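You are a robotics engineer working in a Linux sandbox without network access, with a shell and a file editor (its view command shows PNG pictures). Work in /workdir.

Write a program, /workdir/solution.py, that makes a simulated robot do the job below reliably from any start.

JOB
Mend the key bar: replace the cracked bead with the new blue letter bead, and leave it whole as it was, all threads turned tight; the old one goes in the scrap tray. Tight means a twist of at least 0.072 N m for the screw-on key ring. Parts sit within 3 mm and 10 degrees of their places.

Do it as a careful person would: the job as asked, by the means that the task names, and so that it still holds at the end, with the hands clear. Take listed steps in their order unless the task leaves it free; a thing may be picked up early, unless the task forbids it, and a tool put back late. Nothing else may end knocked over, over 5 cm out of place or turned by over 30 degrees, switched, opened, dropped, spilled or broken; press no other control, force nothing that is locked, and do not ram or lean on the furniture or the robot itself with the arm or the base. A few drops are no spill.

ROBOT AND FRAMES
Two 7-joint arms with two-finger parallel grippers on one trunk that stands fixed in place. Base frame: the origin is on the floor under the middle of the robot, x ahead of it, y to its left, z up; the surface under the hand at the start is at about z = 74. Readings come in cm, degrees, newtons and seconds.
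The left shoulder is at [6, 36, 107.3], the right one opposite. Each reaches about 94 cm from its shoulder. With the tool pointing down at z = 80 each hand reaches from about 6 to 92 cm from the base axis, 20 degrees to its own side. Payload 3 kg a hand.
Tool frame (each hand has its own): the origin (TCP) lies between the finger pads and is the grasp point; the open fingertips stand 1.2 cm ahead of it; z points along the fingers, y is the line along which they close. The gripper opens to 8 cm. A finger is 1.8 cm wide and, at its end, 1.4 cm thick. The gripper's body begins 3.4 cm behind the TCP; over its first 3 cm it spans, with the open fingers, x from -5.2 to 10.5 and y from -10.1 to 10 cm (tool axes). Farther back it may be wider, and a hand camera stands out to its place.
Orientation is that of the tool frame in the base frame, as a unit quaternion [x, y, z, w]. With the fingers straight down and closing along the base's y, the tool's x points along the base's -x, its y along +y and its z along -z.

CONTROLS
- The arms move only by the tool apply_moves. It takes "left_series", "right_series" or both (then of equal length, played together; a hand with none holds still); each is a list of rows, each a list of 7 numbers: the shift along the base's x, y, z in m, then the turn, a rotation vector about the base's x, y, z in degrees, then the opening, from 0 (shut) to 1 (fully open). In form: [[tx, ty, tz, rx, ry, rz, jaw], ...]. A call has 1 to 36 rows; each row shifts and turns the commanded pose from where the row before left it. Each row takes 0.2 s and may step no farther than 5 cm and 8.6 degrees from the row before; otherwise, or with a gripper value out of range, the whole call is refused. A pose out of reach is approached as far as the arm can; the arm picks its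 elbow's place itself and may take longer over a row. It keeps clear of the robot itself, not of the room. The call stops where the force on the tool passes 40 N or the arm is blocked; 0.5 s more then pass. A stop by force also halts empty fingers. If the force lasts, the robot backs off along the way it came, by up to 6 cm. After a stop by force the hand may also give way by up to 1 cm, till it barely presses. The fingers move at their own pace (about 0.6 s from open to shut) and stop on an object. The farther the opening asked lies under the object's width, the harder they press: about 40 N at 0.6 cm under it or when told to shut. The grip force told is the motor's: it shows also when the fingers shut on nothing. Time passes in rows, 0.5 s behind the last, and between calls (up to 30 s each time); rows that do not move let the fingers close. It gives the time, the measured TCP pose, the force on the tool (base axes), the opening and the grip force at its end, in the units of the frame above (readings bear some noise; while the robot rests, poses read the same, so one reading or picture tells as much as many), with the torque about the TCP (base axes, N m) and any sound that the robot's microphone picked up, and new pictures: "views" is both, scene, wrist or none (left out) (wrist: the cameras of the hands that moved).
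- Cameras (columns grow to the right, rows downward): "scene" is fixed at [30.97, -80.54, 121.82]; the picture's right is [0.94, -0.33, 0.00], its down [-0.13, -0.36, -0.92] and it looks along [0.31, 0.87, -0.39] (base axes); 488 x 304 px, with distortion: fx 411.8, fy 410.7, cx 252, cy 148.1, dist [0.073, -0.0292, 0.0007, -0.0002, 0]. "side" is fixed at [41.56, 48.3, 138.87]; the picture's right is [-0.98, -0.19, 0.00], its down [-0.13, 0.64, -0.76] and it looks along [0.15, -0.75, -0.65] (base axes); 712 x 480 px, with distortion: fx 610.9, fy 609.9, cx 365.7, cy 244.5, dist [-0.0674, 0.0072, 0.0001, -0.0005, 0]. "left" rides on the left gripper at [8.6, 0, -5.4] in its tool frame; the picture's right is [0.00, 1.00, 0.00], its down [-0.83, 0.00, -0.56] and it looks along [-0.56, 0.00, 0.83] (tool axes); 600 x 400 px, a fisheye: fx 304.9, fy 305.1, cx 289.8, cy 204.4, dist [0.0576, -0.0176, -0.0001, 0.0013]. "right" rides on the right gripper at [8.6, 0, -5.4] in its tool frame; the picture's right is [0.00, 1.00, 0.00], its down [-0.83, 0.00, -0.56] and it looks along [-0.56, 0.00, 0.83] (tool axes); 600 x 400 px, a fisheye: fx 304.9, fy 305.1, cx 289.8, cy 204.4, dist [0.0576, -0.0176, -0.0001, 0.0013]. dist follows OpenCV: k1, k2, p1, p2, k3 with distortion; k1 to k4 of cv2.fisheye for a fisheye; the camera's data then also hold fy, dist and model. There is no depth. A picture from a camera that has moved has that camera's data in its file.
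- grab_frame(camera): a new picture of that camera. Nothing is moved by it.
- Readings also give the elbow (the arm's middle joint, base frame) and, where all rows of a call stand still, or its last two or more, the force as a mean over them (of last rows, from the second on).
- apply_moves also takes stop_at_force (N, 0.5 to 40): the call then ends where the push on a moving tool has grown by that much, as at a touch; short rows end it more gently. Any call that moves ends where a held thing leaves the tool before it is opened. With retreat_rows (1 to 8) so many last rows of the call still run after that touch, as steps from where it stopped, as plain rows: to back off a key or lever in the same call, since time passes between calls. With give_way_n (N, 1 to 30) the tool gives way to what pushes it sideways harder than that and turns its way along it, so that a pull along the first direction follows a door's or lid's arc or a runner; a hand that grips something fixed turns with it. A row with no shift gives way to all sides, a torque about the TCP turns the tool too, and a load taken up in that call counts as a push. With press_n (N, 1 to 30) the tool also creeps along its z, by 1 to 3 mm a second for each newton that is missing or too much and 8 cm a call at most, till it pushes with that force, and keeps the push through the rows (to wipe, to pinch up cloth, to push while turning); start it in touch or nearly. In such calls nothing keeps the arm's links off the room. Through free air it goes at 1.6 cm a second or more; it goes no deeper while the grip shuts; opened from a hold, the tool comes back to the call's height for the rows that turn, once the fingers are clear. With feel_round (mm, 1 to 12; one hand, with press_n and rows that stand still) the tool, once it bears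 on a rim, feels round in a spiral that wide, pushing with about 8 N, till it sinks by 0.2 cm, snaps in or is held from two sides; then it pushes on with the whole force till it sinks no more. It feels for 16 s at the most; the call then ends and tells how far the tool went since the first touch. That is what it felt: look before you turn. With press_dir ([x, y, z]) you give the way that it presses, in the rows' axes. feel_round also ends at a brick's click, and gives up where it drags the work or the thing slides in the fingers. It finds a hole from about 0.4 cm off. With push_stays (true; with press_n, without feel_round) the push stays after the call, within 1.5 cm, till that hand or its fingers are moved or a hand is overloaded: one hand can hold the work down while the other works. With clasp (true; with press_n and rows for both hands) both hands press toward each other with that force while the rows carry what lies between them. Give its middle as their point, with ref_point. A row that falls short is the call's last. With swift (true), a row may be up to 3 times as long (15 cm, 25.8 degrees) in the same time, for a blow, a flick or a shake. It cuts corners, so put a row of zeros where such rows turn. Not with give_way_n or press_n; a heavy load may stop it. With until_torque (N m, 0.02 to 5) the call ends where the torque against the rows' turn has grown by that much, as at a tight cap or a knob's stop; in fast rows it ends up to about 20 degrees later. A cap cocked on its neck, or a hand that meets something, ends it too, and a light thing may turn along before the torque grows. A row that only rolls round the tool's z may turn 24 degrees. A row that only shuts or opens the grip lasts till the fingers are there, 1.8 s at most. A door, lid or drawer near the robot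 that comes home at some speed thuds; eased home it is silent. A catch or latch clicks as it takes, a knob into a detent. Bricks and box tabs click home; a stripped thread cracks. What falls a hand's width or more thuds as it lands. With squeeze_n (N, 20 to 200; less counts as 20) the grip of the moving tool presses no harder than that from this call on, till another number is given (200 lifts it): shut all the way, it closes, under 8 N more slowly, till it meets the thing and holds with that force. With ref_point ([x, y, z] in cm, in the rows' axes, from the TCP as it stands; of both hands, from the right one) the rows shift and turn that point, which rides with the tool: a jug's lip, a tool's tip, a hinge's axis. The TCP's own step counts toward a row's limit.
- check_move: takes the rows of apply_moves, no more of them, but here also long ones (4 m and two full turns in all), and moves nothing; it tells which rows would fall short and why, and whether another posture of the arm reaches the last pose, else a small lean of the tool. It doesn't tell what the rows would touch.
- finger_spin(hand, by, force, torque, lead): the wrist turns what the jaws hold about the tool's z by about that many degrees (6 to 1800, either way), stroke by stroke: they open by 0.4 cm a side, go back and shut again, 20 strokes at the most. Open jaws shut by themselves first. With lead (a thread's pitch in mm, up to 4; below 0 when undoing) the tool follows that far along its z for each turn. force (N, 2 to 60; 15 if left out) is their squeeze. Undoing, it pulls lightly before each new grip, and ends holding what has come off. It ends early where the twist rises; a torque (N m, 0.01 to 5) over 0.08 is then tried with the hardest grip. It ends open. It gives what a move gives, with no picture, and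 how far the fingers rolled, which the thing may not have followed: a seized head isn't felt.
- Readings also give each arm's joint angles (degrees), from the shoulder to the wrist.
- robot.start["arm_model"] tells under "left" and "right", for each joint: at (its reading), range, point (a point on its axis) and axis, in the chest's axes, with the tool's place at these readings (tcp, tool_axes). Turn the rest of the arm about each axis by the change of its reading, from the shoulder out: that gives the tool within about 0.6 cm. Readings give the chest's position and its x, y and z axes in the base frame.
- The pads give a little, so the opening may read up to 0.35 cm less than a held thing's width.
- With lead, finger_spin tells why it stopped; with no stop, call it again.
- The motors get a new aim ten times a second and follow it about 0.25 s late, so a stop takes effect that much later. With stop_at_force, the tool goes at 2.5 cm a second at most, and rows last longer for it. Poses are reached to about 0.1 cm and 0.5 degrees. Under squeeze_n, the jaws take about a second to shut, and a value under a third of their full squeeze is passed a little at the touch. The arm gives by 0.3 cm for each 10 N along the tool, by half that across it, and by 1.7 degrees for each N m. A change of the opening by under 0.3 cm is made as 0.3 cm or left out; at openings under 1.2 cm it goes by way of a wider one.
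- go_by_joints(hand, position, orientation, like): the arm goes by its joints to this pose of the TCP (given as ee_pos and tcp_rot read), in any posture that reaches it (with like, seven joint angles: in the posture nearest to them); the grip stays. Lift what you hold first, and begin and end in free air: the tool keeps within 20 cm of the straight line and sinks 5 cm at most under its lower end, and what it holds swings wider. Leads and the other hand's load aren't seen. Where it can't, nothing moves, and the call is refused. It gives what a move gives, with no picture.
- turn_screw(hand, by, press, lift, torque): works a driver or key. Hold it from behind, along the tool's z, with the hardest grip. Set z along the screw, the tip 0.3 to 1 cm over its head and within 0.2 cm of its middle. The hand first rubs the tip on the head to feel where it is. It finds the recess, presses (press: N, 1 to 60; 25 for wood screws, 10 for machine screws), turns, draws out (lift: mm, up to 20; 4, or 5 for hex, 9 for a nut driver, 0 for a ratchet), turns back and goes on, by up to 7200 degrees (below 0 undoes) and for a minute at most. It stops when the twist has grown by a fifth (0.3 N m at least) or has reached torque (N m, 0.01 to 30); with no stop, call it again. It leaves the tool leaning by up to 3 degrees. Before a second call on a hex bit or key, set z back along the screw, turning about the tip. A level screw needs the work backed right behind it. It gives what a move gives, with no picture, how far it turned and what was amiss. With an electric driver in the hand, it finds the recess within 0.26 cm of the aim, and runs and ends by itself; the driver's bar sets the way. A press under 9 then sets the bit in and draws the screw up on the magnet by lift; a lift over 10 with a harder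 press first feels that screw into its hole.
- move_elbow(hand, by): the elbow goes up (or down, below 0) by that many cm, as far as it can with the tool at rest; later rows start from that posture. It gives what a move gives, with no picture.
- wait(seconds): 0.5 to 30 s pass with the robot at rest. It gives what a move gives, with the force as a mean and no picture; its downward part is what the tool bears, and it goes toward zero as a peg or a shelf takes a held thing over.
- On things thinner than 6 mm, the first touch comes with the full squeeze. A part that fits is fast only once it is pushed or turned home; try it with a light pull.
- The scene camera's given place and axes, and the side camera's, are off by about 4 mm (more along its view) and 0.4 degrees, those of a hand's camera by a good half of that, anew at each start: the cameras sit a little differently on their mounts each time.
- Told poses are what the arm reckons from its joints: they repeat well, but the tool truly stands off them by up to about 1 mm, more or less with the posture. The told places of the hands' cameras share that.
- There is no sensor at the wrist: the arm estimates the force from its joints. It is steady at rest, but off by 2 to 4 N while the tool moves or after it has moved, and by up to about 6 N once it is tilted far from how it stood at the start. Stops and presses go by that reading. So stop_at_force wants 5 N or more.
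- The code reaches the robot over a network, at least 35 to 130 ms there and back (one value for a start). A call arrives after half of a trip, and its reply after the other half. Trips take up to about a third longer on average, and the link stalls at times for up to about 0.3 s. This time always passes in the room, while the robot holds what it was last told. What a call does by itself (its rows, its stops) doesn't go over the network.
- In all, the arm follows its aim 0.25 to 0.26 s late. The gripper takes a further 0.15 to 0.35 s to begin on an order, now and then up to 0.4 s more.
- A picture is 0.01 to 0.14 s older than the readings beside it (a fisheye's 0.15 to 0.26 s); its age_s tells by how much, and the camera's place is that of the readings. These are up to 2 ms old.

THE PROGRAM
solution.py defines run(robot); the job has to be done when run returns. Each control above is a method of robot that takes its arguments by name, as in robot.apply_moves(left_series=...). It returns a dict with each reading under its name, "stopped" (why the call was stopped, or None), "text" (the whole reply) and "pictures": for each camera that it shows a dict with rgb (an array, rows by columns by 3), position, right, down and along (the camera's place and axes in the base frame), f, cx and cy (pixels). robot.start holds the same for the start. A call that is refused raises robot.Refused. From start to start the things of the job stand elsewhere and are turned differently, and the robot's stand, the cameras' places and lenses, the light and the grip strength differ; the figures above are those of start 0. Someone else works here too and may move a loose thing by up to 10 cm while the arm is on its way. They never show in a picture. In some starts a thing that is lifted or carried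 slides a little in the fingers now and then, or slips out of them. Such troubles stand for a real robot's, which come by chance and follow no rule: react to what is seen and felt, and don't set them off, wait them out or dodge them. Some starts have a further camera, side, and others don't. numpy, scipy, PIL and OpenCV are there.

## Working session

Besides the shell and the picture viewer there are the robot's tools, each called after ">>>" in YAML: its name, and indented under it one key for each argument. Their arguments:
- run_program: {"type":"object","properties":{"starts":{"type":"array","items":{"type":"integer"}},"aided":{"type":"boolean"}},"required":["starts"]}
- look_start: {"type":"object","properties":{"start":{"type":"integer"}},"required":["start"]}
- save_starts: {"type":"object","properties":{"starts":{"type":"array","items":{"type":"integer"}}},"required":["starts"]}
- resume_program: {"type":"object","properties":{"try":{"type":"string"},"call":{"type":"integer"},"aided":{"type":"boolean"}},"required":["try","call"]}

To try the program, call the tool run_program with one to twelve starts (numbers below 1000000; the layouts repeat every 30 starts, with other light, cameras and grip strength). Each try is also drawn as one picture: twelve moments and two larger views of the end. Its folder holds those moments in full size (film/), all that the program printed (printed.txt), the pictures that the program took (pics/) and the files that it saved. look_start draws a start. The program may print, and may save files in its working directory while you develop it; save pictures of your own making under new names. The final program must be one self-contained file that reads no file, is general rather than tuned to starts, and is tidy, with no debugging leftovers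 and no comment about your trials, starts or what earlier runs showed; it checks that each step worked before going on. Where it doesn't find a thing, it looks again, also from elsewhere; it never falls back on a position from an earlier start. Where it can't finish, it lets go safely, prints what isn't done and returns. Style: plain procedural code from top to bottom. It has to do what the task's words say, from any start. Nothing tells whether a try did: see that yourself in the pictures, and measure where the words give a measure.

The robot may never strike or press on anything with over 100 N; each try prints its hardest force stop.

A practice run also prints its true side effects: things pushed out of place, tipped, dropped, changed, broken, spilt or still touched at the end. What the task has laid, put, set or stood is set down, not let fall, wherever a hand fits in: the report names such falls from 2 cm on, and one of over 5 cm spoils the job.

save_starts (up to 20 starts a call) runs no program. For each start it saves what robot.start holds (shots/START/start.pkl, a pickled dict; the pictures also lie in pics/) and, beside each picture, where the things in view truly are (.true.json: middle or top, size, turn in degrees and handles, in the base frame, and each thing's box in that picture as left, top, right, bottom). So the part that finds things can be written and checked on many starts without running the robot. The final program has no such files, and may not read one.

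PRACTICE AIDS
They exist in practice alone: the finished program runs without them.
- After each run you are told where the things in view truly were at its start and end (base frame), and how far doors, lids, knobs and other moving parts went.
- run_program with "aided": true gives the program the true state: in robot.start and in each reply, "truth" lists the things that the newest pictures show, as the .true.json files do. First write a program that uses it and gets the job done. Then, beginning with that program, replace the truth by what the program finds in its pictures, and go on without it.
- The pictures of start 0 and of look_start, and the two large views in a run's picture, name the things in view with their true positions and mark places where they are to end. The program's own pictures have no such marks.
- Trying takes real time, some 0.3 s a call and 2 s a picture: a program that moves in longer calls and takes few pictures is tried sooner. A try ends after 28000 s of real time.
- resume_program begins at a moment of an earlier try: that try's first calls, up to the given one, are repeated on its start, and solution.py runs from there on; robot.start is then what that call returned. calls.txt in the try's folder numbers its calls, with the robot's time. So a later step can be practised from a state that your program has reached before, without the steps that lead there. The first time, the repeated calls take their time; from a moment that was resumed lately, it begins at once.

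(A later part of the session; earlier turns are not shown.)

```bash
cd /workdir && cat dev/c_see.py dev/d_plan.py
```

```text
# ---------------------------------------------------------------- seeing

def distortion(pic, angle):
    return 1 + sum(k * angle ** (2 * n + 2) for n, k in enumerate(pic['dist']))


def axes(pic):
    return np.array([pic['right'], pic['down'], pic['along']])


def project(pic, points):
    seen = (np.asarray(points, float) - pic['position']) @ axes(pic).T
    radius = np.hypot(seen[..., 0], seen[..., 1]) + 1e-9
    angle = np.arctan2(radius, seen[..., 2])
    scale = angle * distortion(pic, angle) / radius
    return seen[..., :2] * scale[..., None] * (pic['f'], pic['fy']) + (pic['cx'], pic['cy'])


def at_height(pic, pixel, z):
    """The point at height z that this pixel shows."""
    flat = (np.asarray(pixel) - (pic['cx'], pic['cy'])) / (pic['f'], pic['fy'])
    angle = radius = np.linalg.norm(flat) + 1e-9
    for _ in range(6):
        angle = radius / distortion(pic, angle)
    ray = np.array([*(flat * math.sin(angle) / radius), math.cos(angle)]) @ axes(pic)
    return pic['position'] + ray * (z - pic['position'][2]) / min(ray[2], -0.05)


def sample(pic, points, image=None):
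    pixels = project(pic, points).astype(np.float32)
    return cv2.remap(pic['image'] if image is None else image, pixels[..., 0], pixels[..., 1], cv2.INTER_LINEAR)


def snapshot():
    time.sleep(0.3)
    return state['robot'].grab_frame(camera=state['hand'])['pictures'][state['hand']]


def develop(pic):
    gain, offset = state['lens'][state['hand']]
    return {**pic, 'position': pic['position'] + offset @ axes(pic),
            'image': cv2.GaussianBlur((pic['rgb'] * gain).astype(np.float32), (0, 0), 0.6)}


def look():
    return develop(snapshot())


def calibrate(pics):
    """White balance from the table's colour, and the camera's true place from the finger pads."""
    pixels = np.vstack([cv2.blur(pic['rgb'], (5, 5))[10:270:4, 100:500:4].reshape(-1, 3) for pic in pics]) + 1.0
    tint, middle = pixels[:, [0, 2]] / pixels[:, 1:2], np.array([1.03, 1.15])
    for radius in (0.12, 0.08, 0.05, 0.03, 0.03):
        table = (np.linalg.norm(tint - middle, axis=1) < radius) & (pixels[:, 1] > 50)
        middle = np.median(tint[table], axis=0)
    gain = 1 / (np.array([middle[0], 1, middle[1]]) * np.median(pixels[table, 1]))
    pic = pics[-1]
    pads = tcp() + Rotation.from_quat(reading('tcp_rot')).apply([PAD * (1, -1, 1), PAD])
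    brightest = cv2.GaussianBlur(np.max([(p['rgb'] * gain).mean(axis=2) for p in pics], axis=0), (0, 0), 0.8)
    seen = []
    for column, row in project(pic, pads).astype(int):
        window = brightest[row - 45:row + 60, column - 45:column + 45]
        dark = window < 0.6 * np.percentile(window, 8) + 0.4 * np.percentile(window, 65)
        dark = cv2.morphologyEx(dark.astype(np.uint8), cv2.MORPH_OPEN, np.ones((5, 5), np.uint8))
        _, _, sizes, centres = cv2.connectedComponentsWithStats(dark)
        seen.append(centres[1 + np.argmax(sizes[1:, 4])] + (column - 45, row - 45))
    offset = least_squares(lambda o: (project({**pic, 'position': pic['position'] + o @ axes(pic)}, pads) - seen).ravel(),
                           np.zeros(3)).x
    state['lens'][state['hand']] = gain, offset
    note('lens', 1 / gain, offset)  #DEV


def survey(places=SURVEY):
    """Pictures of the whole work place from high up."""
    pics = []
    rise()
    for xy in sorted([places, places[::-1]], key=lambda way: apart(way[0], aim()))[0]:
        go(xy=xy, z=HIGH, yaw=0, lean=0, step=4.0)
        pics.append(snapshot())
    if state['hand'] not in state['lens']:
        calibrate(pics)
    return [develop(pic) for pic in pics]


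def hsv(image):
    return cv2.split(cv2.cvtColor(np.maximum(image, 1e-3).astype(np.float32), cv2.COLOR_RGB2HSV))


def coloured(image, kind):
    wanted, spread, least = COLOUR[kind]
    hue, saturation, _ = hsv(image + 0.1)
    off = ((hue - wanted + 180) % 360 - 180) / spread
    return (saturation * (1 - off ** 2) > least).astype(np.uint8)


def shape_at(kind, pose):
    c, s = heading(pose[3])
    return SHAPE[kind] @ np.array([[c, s, 0], [-s, c, 0], [0, 0, 1]]) + pose[:3]


def outline(pic, kind, pose, margin):
    """How far the part's colour reaches in each direction, within a margin (cm) round its expected picture."""
    pixels = project(pic, shape_at(kind, pose))
    shown = ((pixels > 6) & (pixels < np.array(pic['rgb'].shape[1::-1]) - 7)).all(axis=1)
    shown = shown[(pixels @ COMPASS.T).argmax(axis=0)]
    if kind == 'star' and abs(pose[2] - SEAT['star']) < 1:
        kind, shown = 'star over red', shown & (COMPASS[:, 1] > -0.75)
    if shown.mean() < 0.45:
        return None
    margin = 1.5 + margin * pic['f'] / np.linalg.norm(pose[:3] - pic['position'])
    low = np.maximum(pixels.min(axis=0) - margin, 0).astype(int)
    high = (pixels.max(axis=0) + margin).astype(int) + 1
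    crop = cv2.resize(pic['image'][low[1]:high[1], low[0]:high[0]], None, fx=3, fy=3, interpolation=cv2.INTER_CUBIC)
    hull = cv2.convexHull(((pixels - low) * 3 + 1).astype(np.int32))
    inside = cv2.fillConvexPoly(np.zeros(crop.shape[:2], np.uint8), hull, 1)
    near = cv2.polylines(inside.copy(), [hull], True, 1, int(6 * margin))
    mask = cv2.morphologyEx(coloured(crop, kind) & near, cv2.MORPH_OPEN, np.ones((4, 4), np.uint8))
    _, labels = cv2.connectedComponents(cv2.dilate(mask, np.ones((9, 9), np.uint8)))
    covered = np.bincount(labels[(mask & inside) > 0], minlength=labels.max() + 1)
    if covered.sum() < 0.12 * inside.sum():
        return None
    points = (np.argwhere((covered > 0.15 * covered.max())[labels] & (mask > 0))[:, ::-1] - 1) / 3 + low
    return np.where(shown, (points @ COMPASS.T).max(axis=0) + 0.5, np.nan)


def fit(pics, kind, guess, free=(0, 1, 2, 3), margins=(0.9, 0.25)):
    """Fits the free numbers of a part's pose to its outlines. Gives the pose, or None if the part isn't there."""
    pose, free = np.array(guess, float), list(free)
    yaws = np.arange(4) * PERIOD[kind] / 4 if 3 in free else [0]
    for margin in margins:
        outlines = [outline(pic, kind, pose, margin) for pic in pics]
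        if any(seen is None for seen in outlines):
            return None

        def misfit(values):
            trial = pose.copy()
            trial[free] = values
            expected = [(project(pic, shape_at(kind, trial)) @ COMPASS.T).max(axis=0) for pic in pics]
            return np.nan_to_num(np.ravel(expected) - np.ravel(outlines))

        best = min((least_squares(misfit, (pose + (0, 0, 0, yaw))[free], loss='soft_l1', f_scale=0.7,
                                  x_scale=np.array([0.1, 0.1, 0.1, 5])[free]) for yaw in yaws), key=lambda r: r.cost)
        pose[free], yaws = best.x, [0]
    pose[3] = nearest(pose[3], PERIOD[kind], guess[3])
    note('fit', kind, pose, round(np.percentile(np.abs(best.fun), 75), 1), part=kind, pose=pose)  #DEV
    return pose if np.percentile(np.abs(best.fun), 75) < 4.5 else None


def sightings(pics, kind, z):
    """Places at height z where several pictures agree on a spot of the part's colour, the best seen first."""
    spots = []
    for index, pic in enumerate(pics):
        mask = cv2.morphologyEx(coloured(pic['image'], kind), cv2.MORPH_CLOSE, np.ones((5, 5), np.uint8))
        _, _, sizes, centres = cv2.connectedComponentsWithStats(mask)
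        for size, centre in zip(sizes[1:, 4], centres[1:]):
            point = at_height(pic, centre, z)
            area = size * (np.linalg.norm(point - pic['position']) / pic['f']) ** 2
            if size >= 6 and 0.25 < area < 9 and apart(point, pic['position']) < 60:
                spots.append((index, point[:2]))
    groups = [{index: other for index, other in spots if apart(other, point) < 1.3} for _, point in spots]
    places = []
    for group in sorted(groups, key=len, reverse=True):
        place = np.mean(list(group.values()), axis=0)
        if len(group) >= min(2, len(pics)) and all(apart(place, other) > 2 for other in places):
            places.append(place)
    return places


def hole_direction(pics, pose):
    """None for a cube that stands with its hole upright, else the yaw along which the hole runs."""
    def darkness(normal, across):
        other = np.cross(normal, across)
        face = pose[:3] + (0, 0, 0.7) + 0.68 * normal
        pic = max(pics, key=lambda p: (p['position'] - face) @ normal / np.linalg.norm(p['position'] - face) ** 2)
        if (pic['position'] - face) @ normal < 0.2 * np.linalg.norm(pic['position'] - face):
            return None
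        spots = np.vstack([circle(8, 0.07), circle(8, 0.48)])
        value = sample(pic, (face + spots @ [across, other])[None]).mean(axis=2)[0]
        return 1 - value[:8].mean() / np.median(value[8:])

    up = np.array([0.0, 0.0, 1.0])
    top = darkness(up, np.array([*heading(pose[3]), 0]))
    sides = {yaw: darkness(np.array([*heading(yaw), 0]), up) for yaw in pose[3] + np.arange(4) * 90}
    sides = {yaw: dark for yaw, dark in sides.items() if dark is not None}
    note('hole', top, sides)  #DEV
    if top > 0.15 or not sides:
        return None
    clearest = max(sides, key=lambda yaw: abs(sides[yaw]))
    return clearest if sides[clearest] > 0 else clearest + 90


def plan_view(pics, middle, half, cell, z, test):
    """For a square of cells at height z: the share of the pictures showing a cell in which it passes the test."""
    steps = np.arange(-half, half + cell / 2, cell)
    xs, ys = np.meshgrid(middle[0] + steps, middle[1] + steps, indexing='ij')
    points = np.dstack([xs, ys, np.full_like(xs, z)])
    passed, shown = np.zeros(xs.shape), np.zeros(xs.shape)
    for pic in pics:
        column, row = np.moveaxis(project(pic, points), -1, 0)
        in_view = (column > 5) & (column < 580) & (row > 3) & (row < 280)
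        passed += in_view & test(*hsv(sample(pic, points, cv2.GaussianBlur(pic['image'], (0, 0), 1.0))))
        shown += in_view
    return passed / np.maximum(shown, 1), points[..., :2]


def is_table(hue, saturation, value):
    return (value > 0.3) & ((saturation < 0.055) | ((saturation < 0.25) & (hue > 215) & (hue < 330)))


def is_board(hue, saturation, value):
    return (value > 0.3) & (hue > 35) & (hue < 74) & (saturation > 0.1) & (saturation < 0.6)


def is_paper(hue, saturation, value):
    return (value > 0.7) & (hue > 40) & (hue < 95) & (saturation > 0.07) & (saturation < 0.3)


def is_grey(hue, saturation, value):
    return (value > 0.15) & (hue > 74) & (hue < 135) & (saturation > 0.04) & (saturation < 0.25)


def find_card(pics):
    """The foot of the card behind the bar, as a point and the direction that leads behind it."""
    share, cells = plan_view(pics, state['rod'] + (14, 0), 24, 0.5, TABLE, is_paper)
    paper = (share > 0.6) & (cells[..., 0] > state['rod'][0] + 7)
    paper = cv2.morphologyEx(paper.astype(np.uint8), cv2.MORPH_OPEN, np.ones((2, 2), np.uint8))
    count, labels, sizes, _ = cv2.connectedComponentsWithStats(cv2.dilate(paper, np.ones((2, 2), np.uint8)))
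    if count < 2 or sizes[1:, 4].max() < 600:
        return state['rod'] + (60, 0), heading(0)
    points = cells[labels == 1 + np.argmax(sizes[1:, 4])]
    fronts = {yaw: np.percentile(points @ heading(yaw), 0.5) for yaw in range(-30, 31, 2)}
    yaw = max(fronts, key=lambda y: np.sum(points @ heading(y) < fronts[y] + 1.5))
    return fronts[yaw] * heading(yaw), heading(yaw)


def before_card(xy):
    foot, behind = state['card']
    return (foot - np.asarray(xy)[..., :2]) @ behind


def find_tray(pics, middle, half):
    """The pose of the grey rectangle that has the tray's size, or None."""
    share, cells = plan_view(pics, middle, half, 0.25, TRAY_RIM, is_grey)
    offsets = block(np.arange(-8, 8.1, 0.25), np.arange(-8, 8.1, 0.25), [0])[:, 1::-1]
    best_score, best = 0.55, None
    for yaw in range(0, 180, 5):
        beyond = (np.abs(offsets @ np.array([heading(yaw), heading(yaw + 90)]).T) - TRAY_HALF).max(axis=1)
        inside, around = beyond < -0.1, (beyond > 0.1) & (beyond < 1.1)
        score = cv2.filter2D(share, -1, (inside / inside.sum() - around / around.sum()).reshape(65, 65),
                             borderType=cv2.BORDER_CONSTANT)
        if score.max() > best_score:
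            best_score, best = score.max(), np.array([*cells.reshape(-1, 2)[score.argmax()], TRAY_FLOOR, yaw])
    note('tray', best, round(best_score, 2))  #DEV
    return best


def look_round(xy, z, yaw=None):
    """Two pictures from over a place, a quarter turn apart; the hand ends at the yaw given, if any."""
    yaws = [0, easy_yaw()]
    if yaw is not None:
        yaws = [yaw + (90 if yaw < bearing(xy) + yaws[1] / 2 else -90), yaw]
    elif abs(aim()[3] - yaws[1]) < abs(aim()[3]):
        yaws.reverse()
    if apart(xy, aim()) > 1.5 or aim()[2] < z - 0.05:
        travel(xy, yaws[0])
    go(yaw=yaws[0], lean=0)
    go(xy=xy, z=z)
    first = look()
    go(yaw=yaws[1])
    return [first, look()]


def side_view(pic, across, heights, ahead=0.0):
    """The picture of an upright sheet through the rod that faces the camera."""
    side = pic['right'][:2] / np.linalg.norm(pic['right'][:2])
    foot = state['rod'] + ahead * (pic['position'][:2] - state['rod']) / apart(pic['position'], state['rod'])
    return sample(pic, np.array([[[*(foot + offset * side), z] for offset in across] for z in heights])), side


def centre_on(pics, low, high, width):
    """Corrects the rod's place by the brass of this width that shows between two heights. Tells whether it did."""
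    across, sides, offsets = np.arange(-1.2, 1.201, 0.02), [], []
    for pic in pics:
        image, side = side_view(pic, across, np.linspace(low, high, 24))
        brass = [across[row > 0] for row in coloured(image, 'ring')]
        middles = [(row[0] + row[-1]) / 2 for row in brass if len(row) and abs(row[-1] - row[0] - width) < 0.18]
        note('side', len(middles), np.round(np.percentile(middles or [9], [10, 50, 90]), 3), np.median([np.ptp(r) for r in brass if len(r)] or [0]).round(2))  #DEV
        if len(middles) < 6:
            return False
        sides.append(side)
        offsets.append(np.median(middles))
    state['rod'] = state['rod'] + np.linalg.solve(sides, offsets)
    note('rod', state['rod'], rod=1)  #DEV
    return True


def jaw_middle():
    """How far the middle between the gripping fingers stands from the TCP along the tool's y."""
    pic, turn = look(), Rotation.from_quat(reading('tcp_rot'))
    finger = block(np.linspace(-0.8, 0.8, 9), reading('finger_gap') / 2 + np.arange(0.1, 1.6, 0.04), [0.2])

    def likeness(shift):
        both = [sample(pic, (tcp() + turn.apply(finger * (1, sign, 1) + (0, shift, 0)))[None]) for sign in (1, -1)]
        return np.corrcoef([np.sqrt(image.mean(axis=2)[0]) for image in both])[0, 1]

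    note('jaw', round(max(np.arange(-0.2, 0.201, 0.01), key=likeness), 2))  #DEV
    return max(np.arange(-0.2, 0.201, 0.01), key=likeness)


# ---------------------------------------------------------------- choosing poses and places

def ground_plan(pics, middle, part=None, tray=None):
    """Heights of what lies round a place, as (corner, cells). The part to be taken and the tray's floor are left free."""
    table, cells = plan_view(pics, middle, 24, 0.25, TABLE, is_table)
    board, _ = plan_view(pics, middle, 24, 0.25, BOARD, is_board)
    heights = np.where(table > 0.3, TABLE, np.where(board > 0.3, BOARD, TABLE + 2.7)).astype(np.float32)
    heights = cv2.morphologyEx(heights, cv2.MORPH_CLOSE, np.ones((4, 4), np.uint8))
    if tray is not None:
        beyond = (np.abs((cells - tray[:2]) @ np.array([heading(tray[3]), heading(tray[3] + 90)]).T) - TRAY_HALF)
        heights[beyond.max(axis=-1) < 0.5] = TRAY_RIM
        heights[beyond.max(axis=-1) < -0.7] = TRAY_FLOOR
    for kind, pose in state['loose'].items():
        near = np.linalg.norm(cells - pose[:2], axis=-1)
        if kind == part:
            heights[near < OPEN[kind] / 2 + 0.1] = pose[2]
        elif kind != state['held']:
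            heights[near < 1.3] = pose[2] + SHAPE[kind][:, 2].max() + 0.2
    heights = cv2.dilate(heights, np.ones((3, 3), np.uint8))
    heights[np.linalg.norm(cells - state['rod'], axis=-1) < 1.6] = TRAVEL - 2.2 if state['ring_on'] else ROD_TOP + 0.4
    return cells[0, 0], np.maximum(heights, TABLE + np.minimum((0.8 - before_card(cells)) * 2.7, 27))


def overlap(ground, pose, gap):
    """How much of the hand would be in the things round it, coming straight down to this pose."""
    corner, heights = ground
    across = gap / 2 + np.linspace(0.2, 1.4, 4)
    fingers = block(np.linspace(-0.9, 0.9, 5), [*across, *-across], [1.2, 0, -1.7])
    points = pose[:3] + attitude(*pose[3:]).apply(np.vstack([fingers, BODY]))
    rows, columns = np.clip(np.round((points[:, :2] - corner) / 0.25).astype(int), 0, len(heights) - 1).T
    return np.clip(heights[rows, columns] - points[:, 2], 0, 1).sum()


def choose(ground, options):
    """Of options (reluctance, pose, gap, ...), the best one in reach, with its cost; overlap costs dearly."""
    rated = [(option[0] + 2 * overlap(ground, *option[1:3]), *option[1:]) for option in options if within_reach(option[1])]
    for option in sorted(rated, key=lambda option: option[0])[:20]:
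        if arm_agrees(option[1]):
            note('choice', len(rated), round(option[0], 1), *option[1:], round(overlap(ground, *option[1:3]), 1))  #DEV
            return option
    return None


def yaws_like(yaw, period):
    return [nearest(yaw, period, 0) + turn for turn in np.arange(-360, 361, period)]


def pose_for(centre, yaw, lean, hold):
    """The hand's pose that has this point at the place hold of the tool frame."""
    return np.array([*(centre - attitude(yaw, lean).apply(hold)), yaw, lean])


def grip_point(kind, pose):
    return np.array([*pose[:2], pose[2] + GRIP_HEIGHT[kind] - 0.75])


def square_hold(kind):
    return np.array([0, STAR_OFF_CENTRE * (kind == 'star'), 0.75])


def grips(kind, pose, leans, skews=(0,), shifts=(0,)):
    """Ways to take a part, as options whose last item is the place of the part's grip point in the tool frame."""
    options = []
    for lean, skew, shift in itertools.product(leans, skews, shifts):
        cos, sin = heading(lean)
        hold = square_hold(kind) + (shift, 0, 0.45 - (0.45 - 0.9 * abs(sin) - shift * sin) / cos)
        for yaw in yaws_like(pose[3] + skew, PERIOD[kind]):
            reluctance = abs(lean) / 20 + abs(skew) / 20 + abs(shift) + 3 * max(0, hold[2] - 1.1) + abs(yaw - easy_yaw()) / 200
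            for gap in (OPEN[kind], OPEN[kind] - 0.6):
                options.append((reluctance + OPEN[kind] - gap, pose_for(grip_point(kind, pose), yaw, lean, hold), gap, hold))
    return options


def free_spots():
    """Places on the bare table with room for the hand all round, the handiest first."""
    share, cells = plan_view(state['views'], state['rod'], 22, 0.5, TABLE, is_table)
    room = 0.5 * cv2.distanceTransform(np.pad(share > 0.4, 1).astype(np.uint8), cv2.DIST_L2, 5)[1:-1, 1:-1]
    for kind, pose in state['loose'].items():
        if kind != state['held']:
            room = np.minimum(room, np.linalg.norm(cells - pose[:2], axis=-1) - 1.4)
    distance = np.linalg.norm(cells - state['rod'], axis=-1)
    usable = (distance > 13) & (distance < 22) & (before_card(cells) > 13) & (room > 2.5)
    for hand in ('right', state['hand']):
        usable &= np.linalg.norm(cells - state['shoulder'][hand][:2], axis=-1) < 76
    order = np.argsort((distance - 8 * np.minimum(room, 4.5))[usable])
    if not len(order):
        raise RuntimeError('there is no free place on the table')
    return cells[usable][order]
```

```bash
cd /workdir && cat dev/e_parts.py dev/f_job.py
```

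```text
# ---------------------------------------------------------------- loose parts

def over(xy):
    """The place nearest to xy over which the upright hand can turn freely."""
    place = np.array(xy[:2], float)
    for _ in range(60):
        if within_reach((*place, TRAVEL, 0, 0)) and before_card(place) > 8:
            break
        place -= heading(bearing(place))
    return place


def candidates(pics, kind, near):
    """Sightings of a loose part that aren't something else, the nearest first."""
    others = [pose for other, pose in state['loose'].items() if other != kind]
    places = [place for place in sightings(pics, kind, TABLE + 1.1 + 0.6 * (kind == 'ring'))
              if before_card(place) > -0.5 and apart(place, state['rod']) < 48
              and all(apart(place, other) > 1.3 for other in others)]
    return sorted(places, key=lambda place: apart(place, near))[:3]


def on_surface(pics, pose):
    """The pose with its height set to the table's or the board's."""
    felt = np.mean([is_board(*hsv(sample(pic, prism(pose[:2] + circle(24, 1.9), BOARD, BOARD)[None]))) for pic in pics])
    return np.array([*pose[:2], BOARD if 2 * felt - 1 + (pose[2] - TABLE - 0.4) / 0.45 > 0 else TABLE, pose[3]])


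def locate(kind):
    """Looks for a loose part where it was last, then all over. Gives its pose and the pictures that show it."""
    places = [state['loose'][kind][:2]]
    for _ in range(3):
        for place in places:
            pics = look_round(over(place), TRAVEL)
            for spot in candidates(pics, kind, place):
                pose = fit(pics, kind, (*spot, TABLE + 0.4, 0))
                if pose is not None and TABLE - 1 < pose[2] < TABLE + 3.5:
                    state['loose'][kind] = on_surface(pics, pose)
                    return state['loose'][kind], pics
        state['views'] = survey()
        places = candidates(state['views'], kind, state['loose'][kind])
    raise RuntimeError(f'the {NAME[kind]} is not to be found')


def take(kind, pose, gap):
    """Comes down to this pose, grips and lifts. Tells whether the part came along."""
    if apart(pose, aim()) > 1.0 or abs(pose[3] - aim()[3]) > 15 or abs(pose[4] - aim()[4]) > 1:
        travel(pose[:2], pose[3], pose[4], gap)
    go(xy=pose[:2], yaw=pose[3], gap=gap)
    if lower(min(aim()[2], pose[2] + 2.0)):
        settle(pose[:2])
        if lower(pose[2], step=0.3) or tcp()[2] < pose[2] + 0.45:
            go(gap=0)
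            note('gripped', kind, reading('finger_gap'), reading('grip_force'), held=kind)  #DEV
    if holds(kind):
        state['held'] = kind
        go(z=aim()[2] + 1.0, step=0.5)
    else:
        go(gap=gap)
    rise()
    return carries(kind)


def carries(kind):
    if state['held'] == kind and not holds(kind):
        note('LOST', kind, held=kind)  #DEV
        state['held'] = None
    return state['held'] == kind


def set_down(kind, pose, gap):
    """Takes the held part to this pose, lowers it till it stands and lets go."""
    state['loose'][kind] = np.array([*pose[:2], TABLE, pose[3]])
    travel(pose[:2], pose[3], pose[4])
    if carries(kind) and lower(pose[2] + 1.0):
        lower(pose[2] - 0.15, step=0.1)
    note('setting', kind, round(tcp()[2] - pose[2], 2), reading('wrist_force'), held=kind)  #DEV
    if not carries(kind) or tcp()[2] < pose[2] + 1.5:
        go(gap=gap)
        state['held'] = None
    rise()


def park(kind, hold, lean=0.0, tilt=0.0):
    """Stands the held part on a free spot. It was taken at a lean that is less than this one by the tilt."""
    for attempt in range(3):
        if not carries(kind):
            return
        spots = free_spots()[40 * attempt::20][:1 if lean == 0 else 8]
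        height = GRIP_HEIGHT[kind] - 0.75 + 0.7 * (np.abs(heading(tilt)).sum() - 1)
        options = [(rank / 4 + abs(turn) / 200, pose_for((*spot, TABLE + height), aim()[3] + turn, lean, hold), OPEN[kind])
                   for rank, spot in enumerate(spots) for turn in range(-180, 181, 30)]
        choice = choose(ground_plan(state['views'], spots[0]), options)
        if choice:
            set_down(kind, *choice[1:])
    if carries(kind):
        raise RuntimeError(f'the {NAME[kind]} could not be put down')


def bring_out(kind, pose, hole, ground):
    """Moves a part from an awkward place to a free spot. A bead that lies on its side is stood up, if there is room."""
    skews = (0, -10, 10, -20, 20, -30, 30) if kind in CUBES else (0, -12, 12)
    options = grips(kind, pose, (-18, -10, 0, 10, 17, 23, 29, 35, 41), skews, (-0.3, 0, 0.3))
    tipping = []
    if hole is not None:
        tipping = [option for option in grips(kind, pose, (TIPPING[0],), shifts=(-0.15,))
                   if abs(option[1][3] - nearest(hole, 180, option[1][3])) < 10]
    choice = choose(ground, tipping)
    tips = choice is not None and choice[0] < 4
    if not tips:
        choice = choose(ground, options)
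    if choice is None or choice[0] > 12 and state['hand'] == 'right' and 'left' not in state['lens']:
        use('left' if state['hand'] == 'right' else 'right')
        return
    _, grip, gap, hold = choice
    if take(kind, grip, gap):
        park(kind, hold, *((TIPPING[1], TIPPING[1] - TIPPING[0]) if tips else (grip[4], 0)))
        use('right')


def fetch(kind):
    """Takes a loose part so that it stands upright and centred between the jaws."""
    for _ in range(10):
        pose, pics = locate(kind)
        hole = hole_direction(pics, pose) if kind in ('new', 'red') else None
        ground = ground_plan(pics, pose, kind)
        roomy = state['hand'] == 'right' and apart(pose, state['rod']) > 12 and before_card(pose) > 11
        choice = choose(ground, grips(kind, pose, (0,))) if roomy and hole is None else None
        if choice is None or choice[0] > 2.5:
            bring_out(kind, pose, hole, ground)
            continue
        _, grip, gap, hold = choice
        go(gap=OPEN[kind])
        pics = look_round(pose[:2], pose[2] + SHAPE[kind][:, 2].max() + 4.2, grip[3])
        close = fit(pics, kind, pose)
        if close is not None:
            close = on_surface(pics, close)
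            state['loose'][kind] = close
            if take(kind, pose_for(grip_point(kind, close), nearest(close[3], PERIOD[kind], grip[3]), 0, hold), gap):
                return
    raise RuntimeError(f'the {NAME[kind]} could not be picked up')


def look_for_tray():
    """Looks for the tray where it was last, then all over."""
    if state.get('tray') is not None:
        travel(over(state['tray']), 0)
        tray = find_tray([look()], state['tray'], 12)
        if tray is not None and apart(tray, state['tray']) < 2:
            return tray
    for shift in (0, 14, -14):
        state['views'] = survey([(x, y + shift) for x, y in SURVEY])
        state['tray'] = find_tray(state['views'], state['rod'] + (0, 3 + shift), 30)
        if state['tray'] is not None:
            return state['tray']
    raise RuntimeError('the scrap tray is not to be found')


def scrap():
    """Lays the cracked bead in the tray."""
    for _ in range(4):
        if not carries('cracked'):
            fetch('cracked')
        tray = look_for_tray()
        along, across = heading(tray[3]), heading(tray[3] + 90)
        options = []
        for a, b, lean in itertools.product((0, -1, 1, -2, 2, -3, 3), (0, -1, 1, -2, 2), (0, -10, 10, -18, 20, 28, 36)):
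            centre = (*(tray[:2] + a * along + b * across), TRAY_FLOOR + 0.7 * np.abs(heading(lean)).sum())
            options += [(math.hypot(a, b) / 2 + abs(lean) / 12 + abs(yaw - aim()[3]) / 200,
                         pose_for(centre, yaw, lean, square_hold('cracked')), 2.3) for yaw in yaws_like(tray[3], 30)]
        choice = choose(ground_plan(state['views'], tray, tray=tray), options)
        if choice is None:
            raise RuntimeError('the scrap tray is out of reach')
        set_down('cracked', *choice[1:])
        if state['held'] is None:
            pose, pics = locate('cracked')
            seen = find_tray(pics, tray, 16)
            tray = tray if seen is None else seen
            if (np.abs([heading(tray[3]), heading(tray[3] + 90)] @ (pose - tray)[:2]) < TRAY_HALF - 0.5).all():
                return
    raise RuntimeError('the cracked bead is not in the tray')


# ---------------------------------------------------------------- the bar

def find_things():
    """Finds the bar, the card behind it, the tray and the new bead, before anything is taken apart."""
    views = []
    for shift in (0, 14, -14):
        views += survey([(x, y + shift) for x, y in SURVEY])
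        stars = sightings(views, 'star over red', SEAT['star'] + 0.4)
        rods = [ring for ring in sightings(views, 'ring', SEAT['ring'] + 1.3) if any(apart(ring, star) < 2.2 for star in stars)]
        if not rods:
            continue
        state.update(rod=rods[0], views=views)
        state['card'] = find_card(views)
        state['tray'] = find_tray(views, state['rod'] + (0, 3), 32)
        beads = [bead for bead in sightings(views, 'new', TABLE + 1.1) if before_card(bead) > -0.5 and apart(bead, rods[0]) < 48]
        note('things', rods, state['card'], beads, everything=1)  #DEV
        if beads and state['tray'] is not None:
            state['loose']['new'] = np.array([*beads[0], TABLE, 0])
            return
    raise RuntimeError('the bar, the tray or the new bead is not to be seen')


def on_bar(kind):
    """The pose of this part if it is the top one on the bar, else None."""
    if kind == 'ring':
        pics = look_round(state['rod'], TRAVEL, 90)
        pose = fit(pics, kind, (*state['rod'], SEAT[kind], 90), margins=(0.9, 0.4, 0.2))
    else:
        pics = look_round(state['rod'], OVER_ROD, 90)
        pose = fit(pics, kind, (*state['rod'], SEAT[kind], state['home'].get(kind, 90)), margins=(0.4, 0.15))
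    if pose is None or abs(pose[2] - SEAT[kind]) > 0.7:
        return None
    state['home'].setdefault(kind, pose[3])
    if kind == 'ring':
        state['rod'] = pose[:2]
        centre_on(pics, pose[2] + 0.3, pose[2] + 0.9, 1.45)
    else:
        centre_on(pics, SEAT[kind] + 1.7, ROD_TOP - 0.1, 0.32)
    return pose


def grip_on_bar(kind, yaw, z):
    """Comes down round the top part on the bar and shuts the jaws. Tells whether they hold it."""
    xy = state['rod'] - square_hold(kind)[1] * heading(yaw + 90)
    go(xy=xy, yaw=yaw, gap=OPEN[kind])
    settle(xy)
    if lower(z):
        go(gap=0)
    note('gripped', kind, reading('finger_gap'), reading('grip_force'), tcp(), held=kind)  #DEV
    return holds(kind)


def grip_cap(z):
    """Takes the ring by its cap, with the pads along the hoop."""
    for _ in range(3):
        go(gap=OPEN['ring'])
        rise()
        ring = on_bar('ring')
        if ring is not None and grip_on_bar('ring', ring[3], z):
            return
    raise RuntimeError('the key ring could not be gripped on the bar')


def bar_follows():
    """Lifts the gripped ring a little and tells whether the beads rose with it. If so, sets the bar back."""
    across, heights, start = np.arange(-0.55, 0.56, 0.05), np.arange(SEAT['new'] - 2.5, SEAT['red'] + 0.2, 0.05), aim()[2]
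    before, low = side_view(look(), across, heights, 0.7)[0], tcp()[2]
    go(z=start + 0.6, step=0.2)
    pic = look()
    rises = np.arange(-0.1, 0.9, 0.05)
    risen = min(rises, key=lambda rise: np.abs(side_view(pic, across, heights + rise, 0.7)[0] - before).mean())
    note('lift test', round(risen, 2), round(tcp()[2] - low, 2), reading('finger_gap'), held='ring')  #DEV
    if risen < 0.6 * (tcp()[2] - low):
        return False
    go(z=start, step=0.2)
    return True


def unscrew_ring():
    """Undoes the ring by half turns till it lifts off the bar."""
    grip_cap(SEAT['ring'] + GRIP_HEIGHT['ring'])
    turned = 0
    while turned < 3600:
        turned += 180 - aim()[3]
        go(yaw=180)
        risen = min(turned / 360 * PITCH, THREAD_START - SEAT['ring'])
        if risen > 0.7 * (THREAD_START - SEAT['ring']) and not bar_follows():
            note('off after', turned)  #DEV
            state.update(held='ring', ring_on=False)
            state['loose']['ring'] = np.array([*state['rod'], TABLE, 0])
            go(z=aim()[2] + 0.6, step=0.3)
            rise()
            return
        go(gap=OPEN['ring'])
        go(z=SEAT['ring'] + GRIP_HEIGHT['ring'] + risen)
        go(yaw=0)
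        go(gap=0)
        if not holds('ring'):
            grip_cap(aim()[2])
    raise RuntimeError('the key ring does not come off')


def take_off(kind):
    """Lifts the top bead off the rod, noting how it was turned."""
    for attempt in range(5):
        go(gap=OPEN[kind])
        pose = on_bar(kind)
        if pose is None and kind in state['loose']:
            return
        if pose is None:
            continue
        if grip_on_bar(kind, pose[3], SEAT[kind] + GRIP_HEIGHT[kind]):
            state['held'], state['loose'][kind] = kind, np.array([*state['rod'], TABLE, 0])
            go(z=OVER_ROD, step=0.7)
            rise()
            if carries(kind):
                return
    raise RuntimeError(f'the {NAME[kind]} could not be taken off the bar')


def aims_at_rod(kind, yaw):
    """Brings the held part over the rod, again and again a little aside; yields the part's offset in the jaws."""
    travel(state['rod'], yaw)
    aside = square_hold(kind)[1] + jaw_middle()
    for along, across in SEARCH:
        if not carries(kind):
            return
        target = state['rod'] + along * heading(yaw) + across * heading(yaw + 90)
        go(z=max(aim()[2], ROD_TOP + GRIP_HEIGHT[kind] + 0.8))
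        go(xy=target - aside * heading(yaw + 90), z=ROD_TOP + GRIP_HEIGHT[kind] + 0.8)
        settle(target - aside * heading(yaw + 90))
        note('aim', kind, along, across, tcp(), held=kind)  #DEV
        yield aside


def thread_bead(kind):
    """Puts a bead on the rod, down on the one below and turned as it was."""
    home, seat = state['home'][kind], SEAT[kind] + GRIP_HEIGHT[kind]
    for _ in range(5):
        fetch(kind)
        for _ in aims_at_rod(kind, home):
            lower(ROD_TOP + GRIP_HEIGHT[kind] - 0.6, step=0.15)
            note('entry', round(tcp()[2] - ROD_TOP - GRIP_HEIGHT[kind], 2), reading('wrist_force'), held=kind)  #DEV
            if tcp()[2] < ROD_TOP + GRIP_HEIGHT[kind] - 0.45 and carries(kind):
                if lower(seat + 0.7):
                    lower(seat, step=0.15)
                note('seat', round(tcp()[2] - seat, 2), reading('wrist_force'), held=kind)  #DEV
                go(gap=OPEN[kind])
                state['held'] = None
                break
        if carries(kind):
            park(kind, square_hold(kind))
        elif straighten(kind):
            del state['loose'][kind]
            return
    raise RuntimeError(f'the {NAME[kind]} could not be threaded')


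def straighten(kind):
    """Tells whether the bead sits on the bar, and turns it back if it is twisted."""
    for attempt in range(3):
        go(z=OVER_ROD, gap=OPEN[kind])
        pose = on_bar(kind)
        if pose is None:
            return False
        if abs(pose[3] - state['home'][kind]) < 4.5 and pose[2] < SEAT[kind] + 0.35:
            break
        if attempt < 2 and grip_on_bar(kind, pose[3], pose[2] + GRIP_HEIGHT[kind]):
            go(z=aim()[2] + 0.2)
            go(yaw=state['home'][kind])
            lower(SEAT[kind] + GRIP_HEIGHT[kind], step=0.15)
        go(gap=OPEN[kind])
    return True


def start_thread():
    """Sets the ring on the rod and turns it with a light push till the thread has caught."""
    first = nearest(state['home']['ring'] + TIGHTENING_TURN, 180, 110)
    last = max(first - 180, bearing(state['rod']) - 95)
    for _ in range(4):
        fetch('ring')
        for aside in aims_at_rod('ring', first):
            lower(THREAD_START + GRIP_HEIGHT['ring'] - 0.3, step=0.1)
            note('entry', round(tcp()[2] - ROD_TOP - GRIP_HEIGHT['ring'], 2), reading('wrist_force'), held='ring')  #DEV
            go(z=tcp()[2] - 0.15)
            go(xy=aim()[:2] + aside * (heading(first + 90) - heading(last + 90)), z=aim()[2] - PITCH / 2, yaw=last)
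            note('turned', round(tcp()[2] - ROD_TOP - GRIP_HEIGHT['ring'], 2), reading('wrist_force'), held='ring')  #DEV
            go(z=tcp()[2])
            if carries('ring') and bar_follows():
                state.update(held=None, ring_on=True)
                del state['loose']['ring']
                return
            go(z=ROD_TOP + GRIP_HEIGHT['ring'] + 0.8)
            go(yaw=first)
        park('ring', square_hold('ring'))
    raise RuntimeError('the thread of the key ring does not catch')


def tighten_ring():
    """Screws the ring down by half turns till the twist has twice in a row reached its measure."""
    hand, firm, z = state['hand'], 0, SEAT['ring'] + GRIP_HEIGHT['ring'] + 0.1
    for _ in range(30):
        if aim()[3] < 25:
            go(gap=OPEN['ring'])
            go(xy=state['rod'], z=z, lean=0)
            go(yaw=aim()[3] + 180)
        go(gap=0)
        if not holds('ring'):
            grip_cap(z)
        start = aim()[3]
        reply = state['robot'].finger_spin(hand=hand, by=max(min(start, 180), 6), force=30, torque=TIGHT, lead=10 * PITCH)
        state['readings'].update(reply)
        take_aim_from_readings(start - 90)
        state['gap'][hand] = reading('finger_gap')
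        note('spin', aim(), reply['stopped'], reply['text'].split('\n')[-3:], held='ring')  #DEV
        firm = firm + 1 if 'twist' in (reply['stopped'] or '') else 0
        if firm == 2:
            break
    go(gap=OPEN['ring'])
    rise()
    ring = on_bar('ring')
    if firm < 2 or ring is None or ring[2] > SEAT['ring'] + 0.3:
        raise RuntimeError('the key ring does not turn tight')


# ---------------------------------------------------------------- the job

def begin(robot):
    start = robot.start
    state.update(robot=robot, readings=dict(start), aim={}, turn={}, gap={}, lens={}, shoulder={}, roll_range={},
                 loose={}, home={}, held=None, ring_on=True)
    for hand in ('right', 'left'):
        arm = start['arm_model'][hand]
        state['hand'], state['gap'][hand] = hand, 8.0
        state['shoulder'][hand] = np.add(arm['point'][1], start['chest position'])
        state['roll_range'][hand] = arm['range'][6]
        take_aim_from_readings(0)


def mend(todo):
    """Does the steps in order and strikes each off the list when it is done."""
    rest()
    state['hand'] = 'right'
    find_things()
    unscrew_ring()
    park('ring', square_hold('ring'))
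    for kind in ('star', 'red'):
        take_off(kind)
        park(kind, square_hold(kind))
    take_off('cracked')
    todo.pop(0)
    scrap()
    todo.pop(0)
    state['home']['new'] = state['home']['cracked']
    centre_on(look_round(state['rod'], OVER_ROD, 90), SEAT['new'] + 2.0, ROD_TOP - 0.1, 0.32)
    for kind in ('new', 'red', 'star'):
        thread_bead(kind)
        todo.pop(0)
    start_thread()
    tighten_ring()
    todo.pop(0)


def let_go():
    """Puts down whatever is held and takes the hand away."""
    if state['held']:
        park(state['held'], square_hold(state['held']))
    go(gap=max(state['gap'][state['hand']], OPEN['ring']))
    rest()


def run(robot):
    todo = ['take the cracked bead off', 'lay it in the scrap tray', 'thread the new bead', 'put the red bead back',
            'put the star bead back', 'screw the key ring on tight']
    begin(robot)
    for step in (lambda: mend(todo), let_go):
        try:
            step()
        except (RuntimeError, robot.Refused) as trouble:
            print(f'Stopped: {trouble}.')
    print('Not done: ' + '; '.join(todo) + '.' if todo else 'The key bar is mended.')
```

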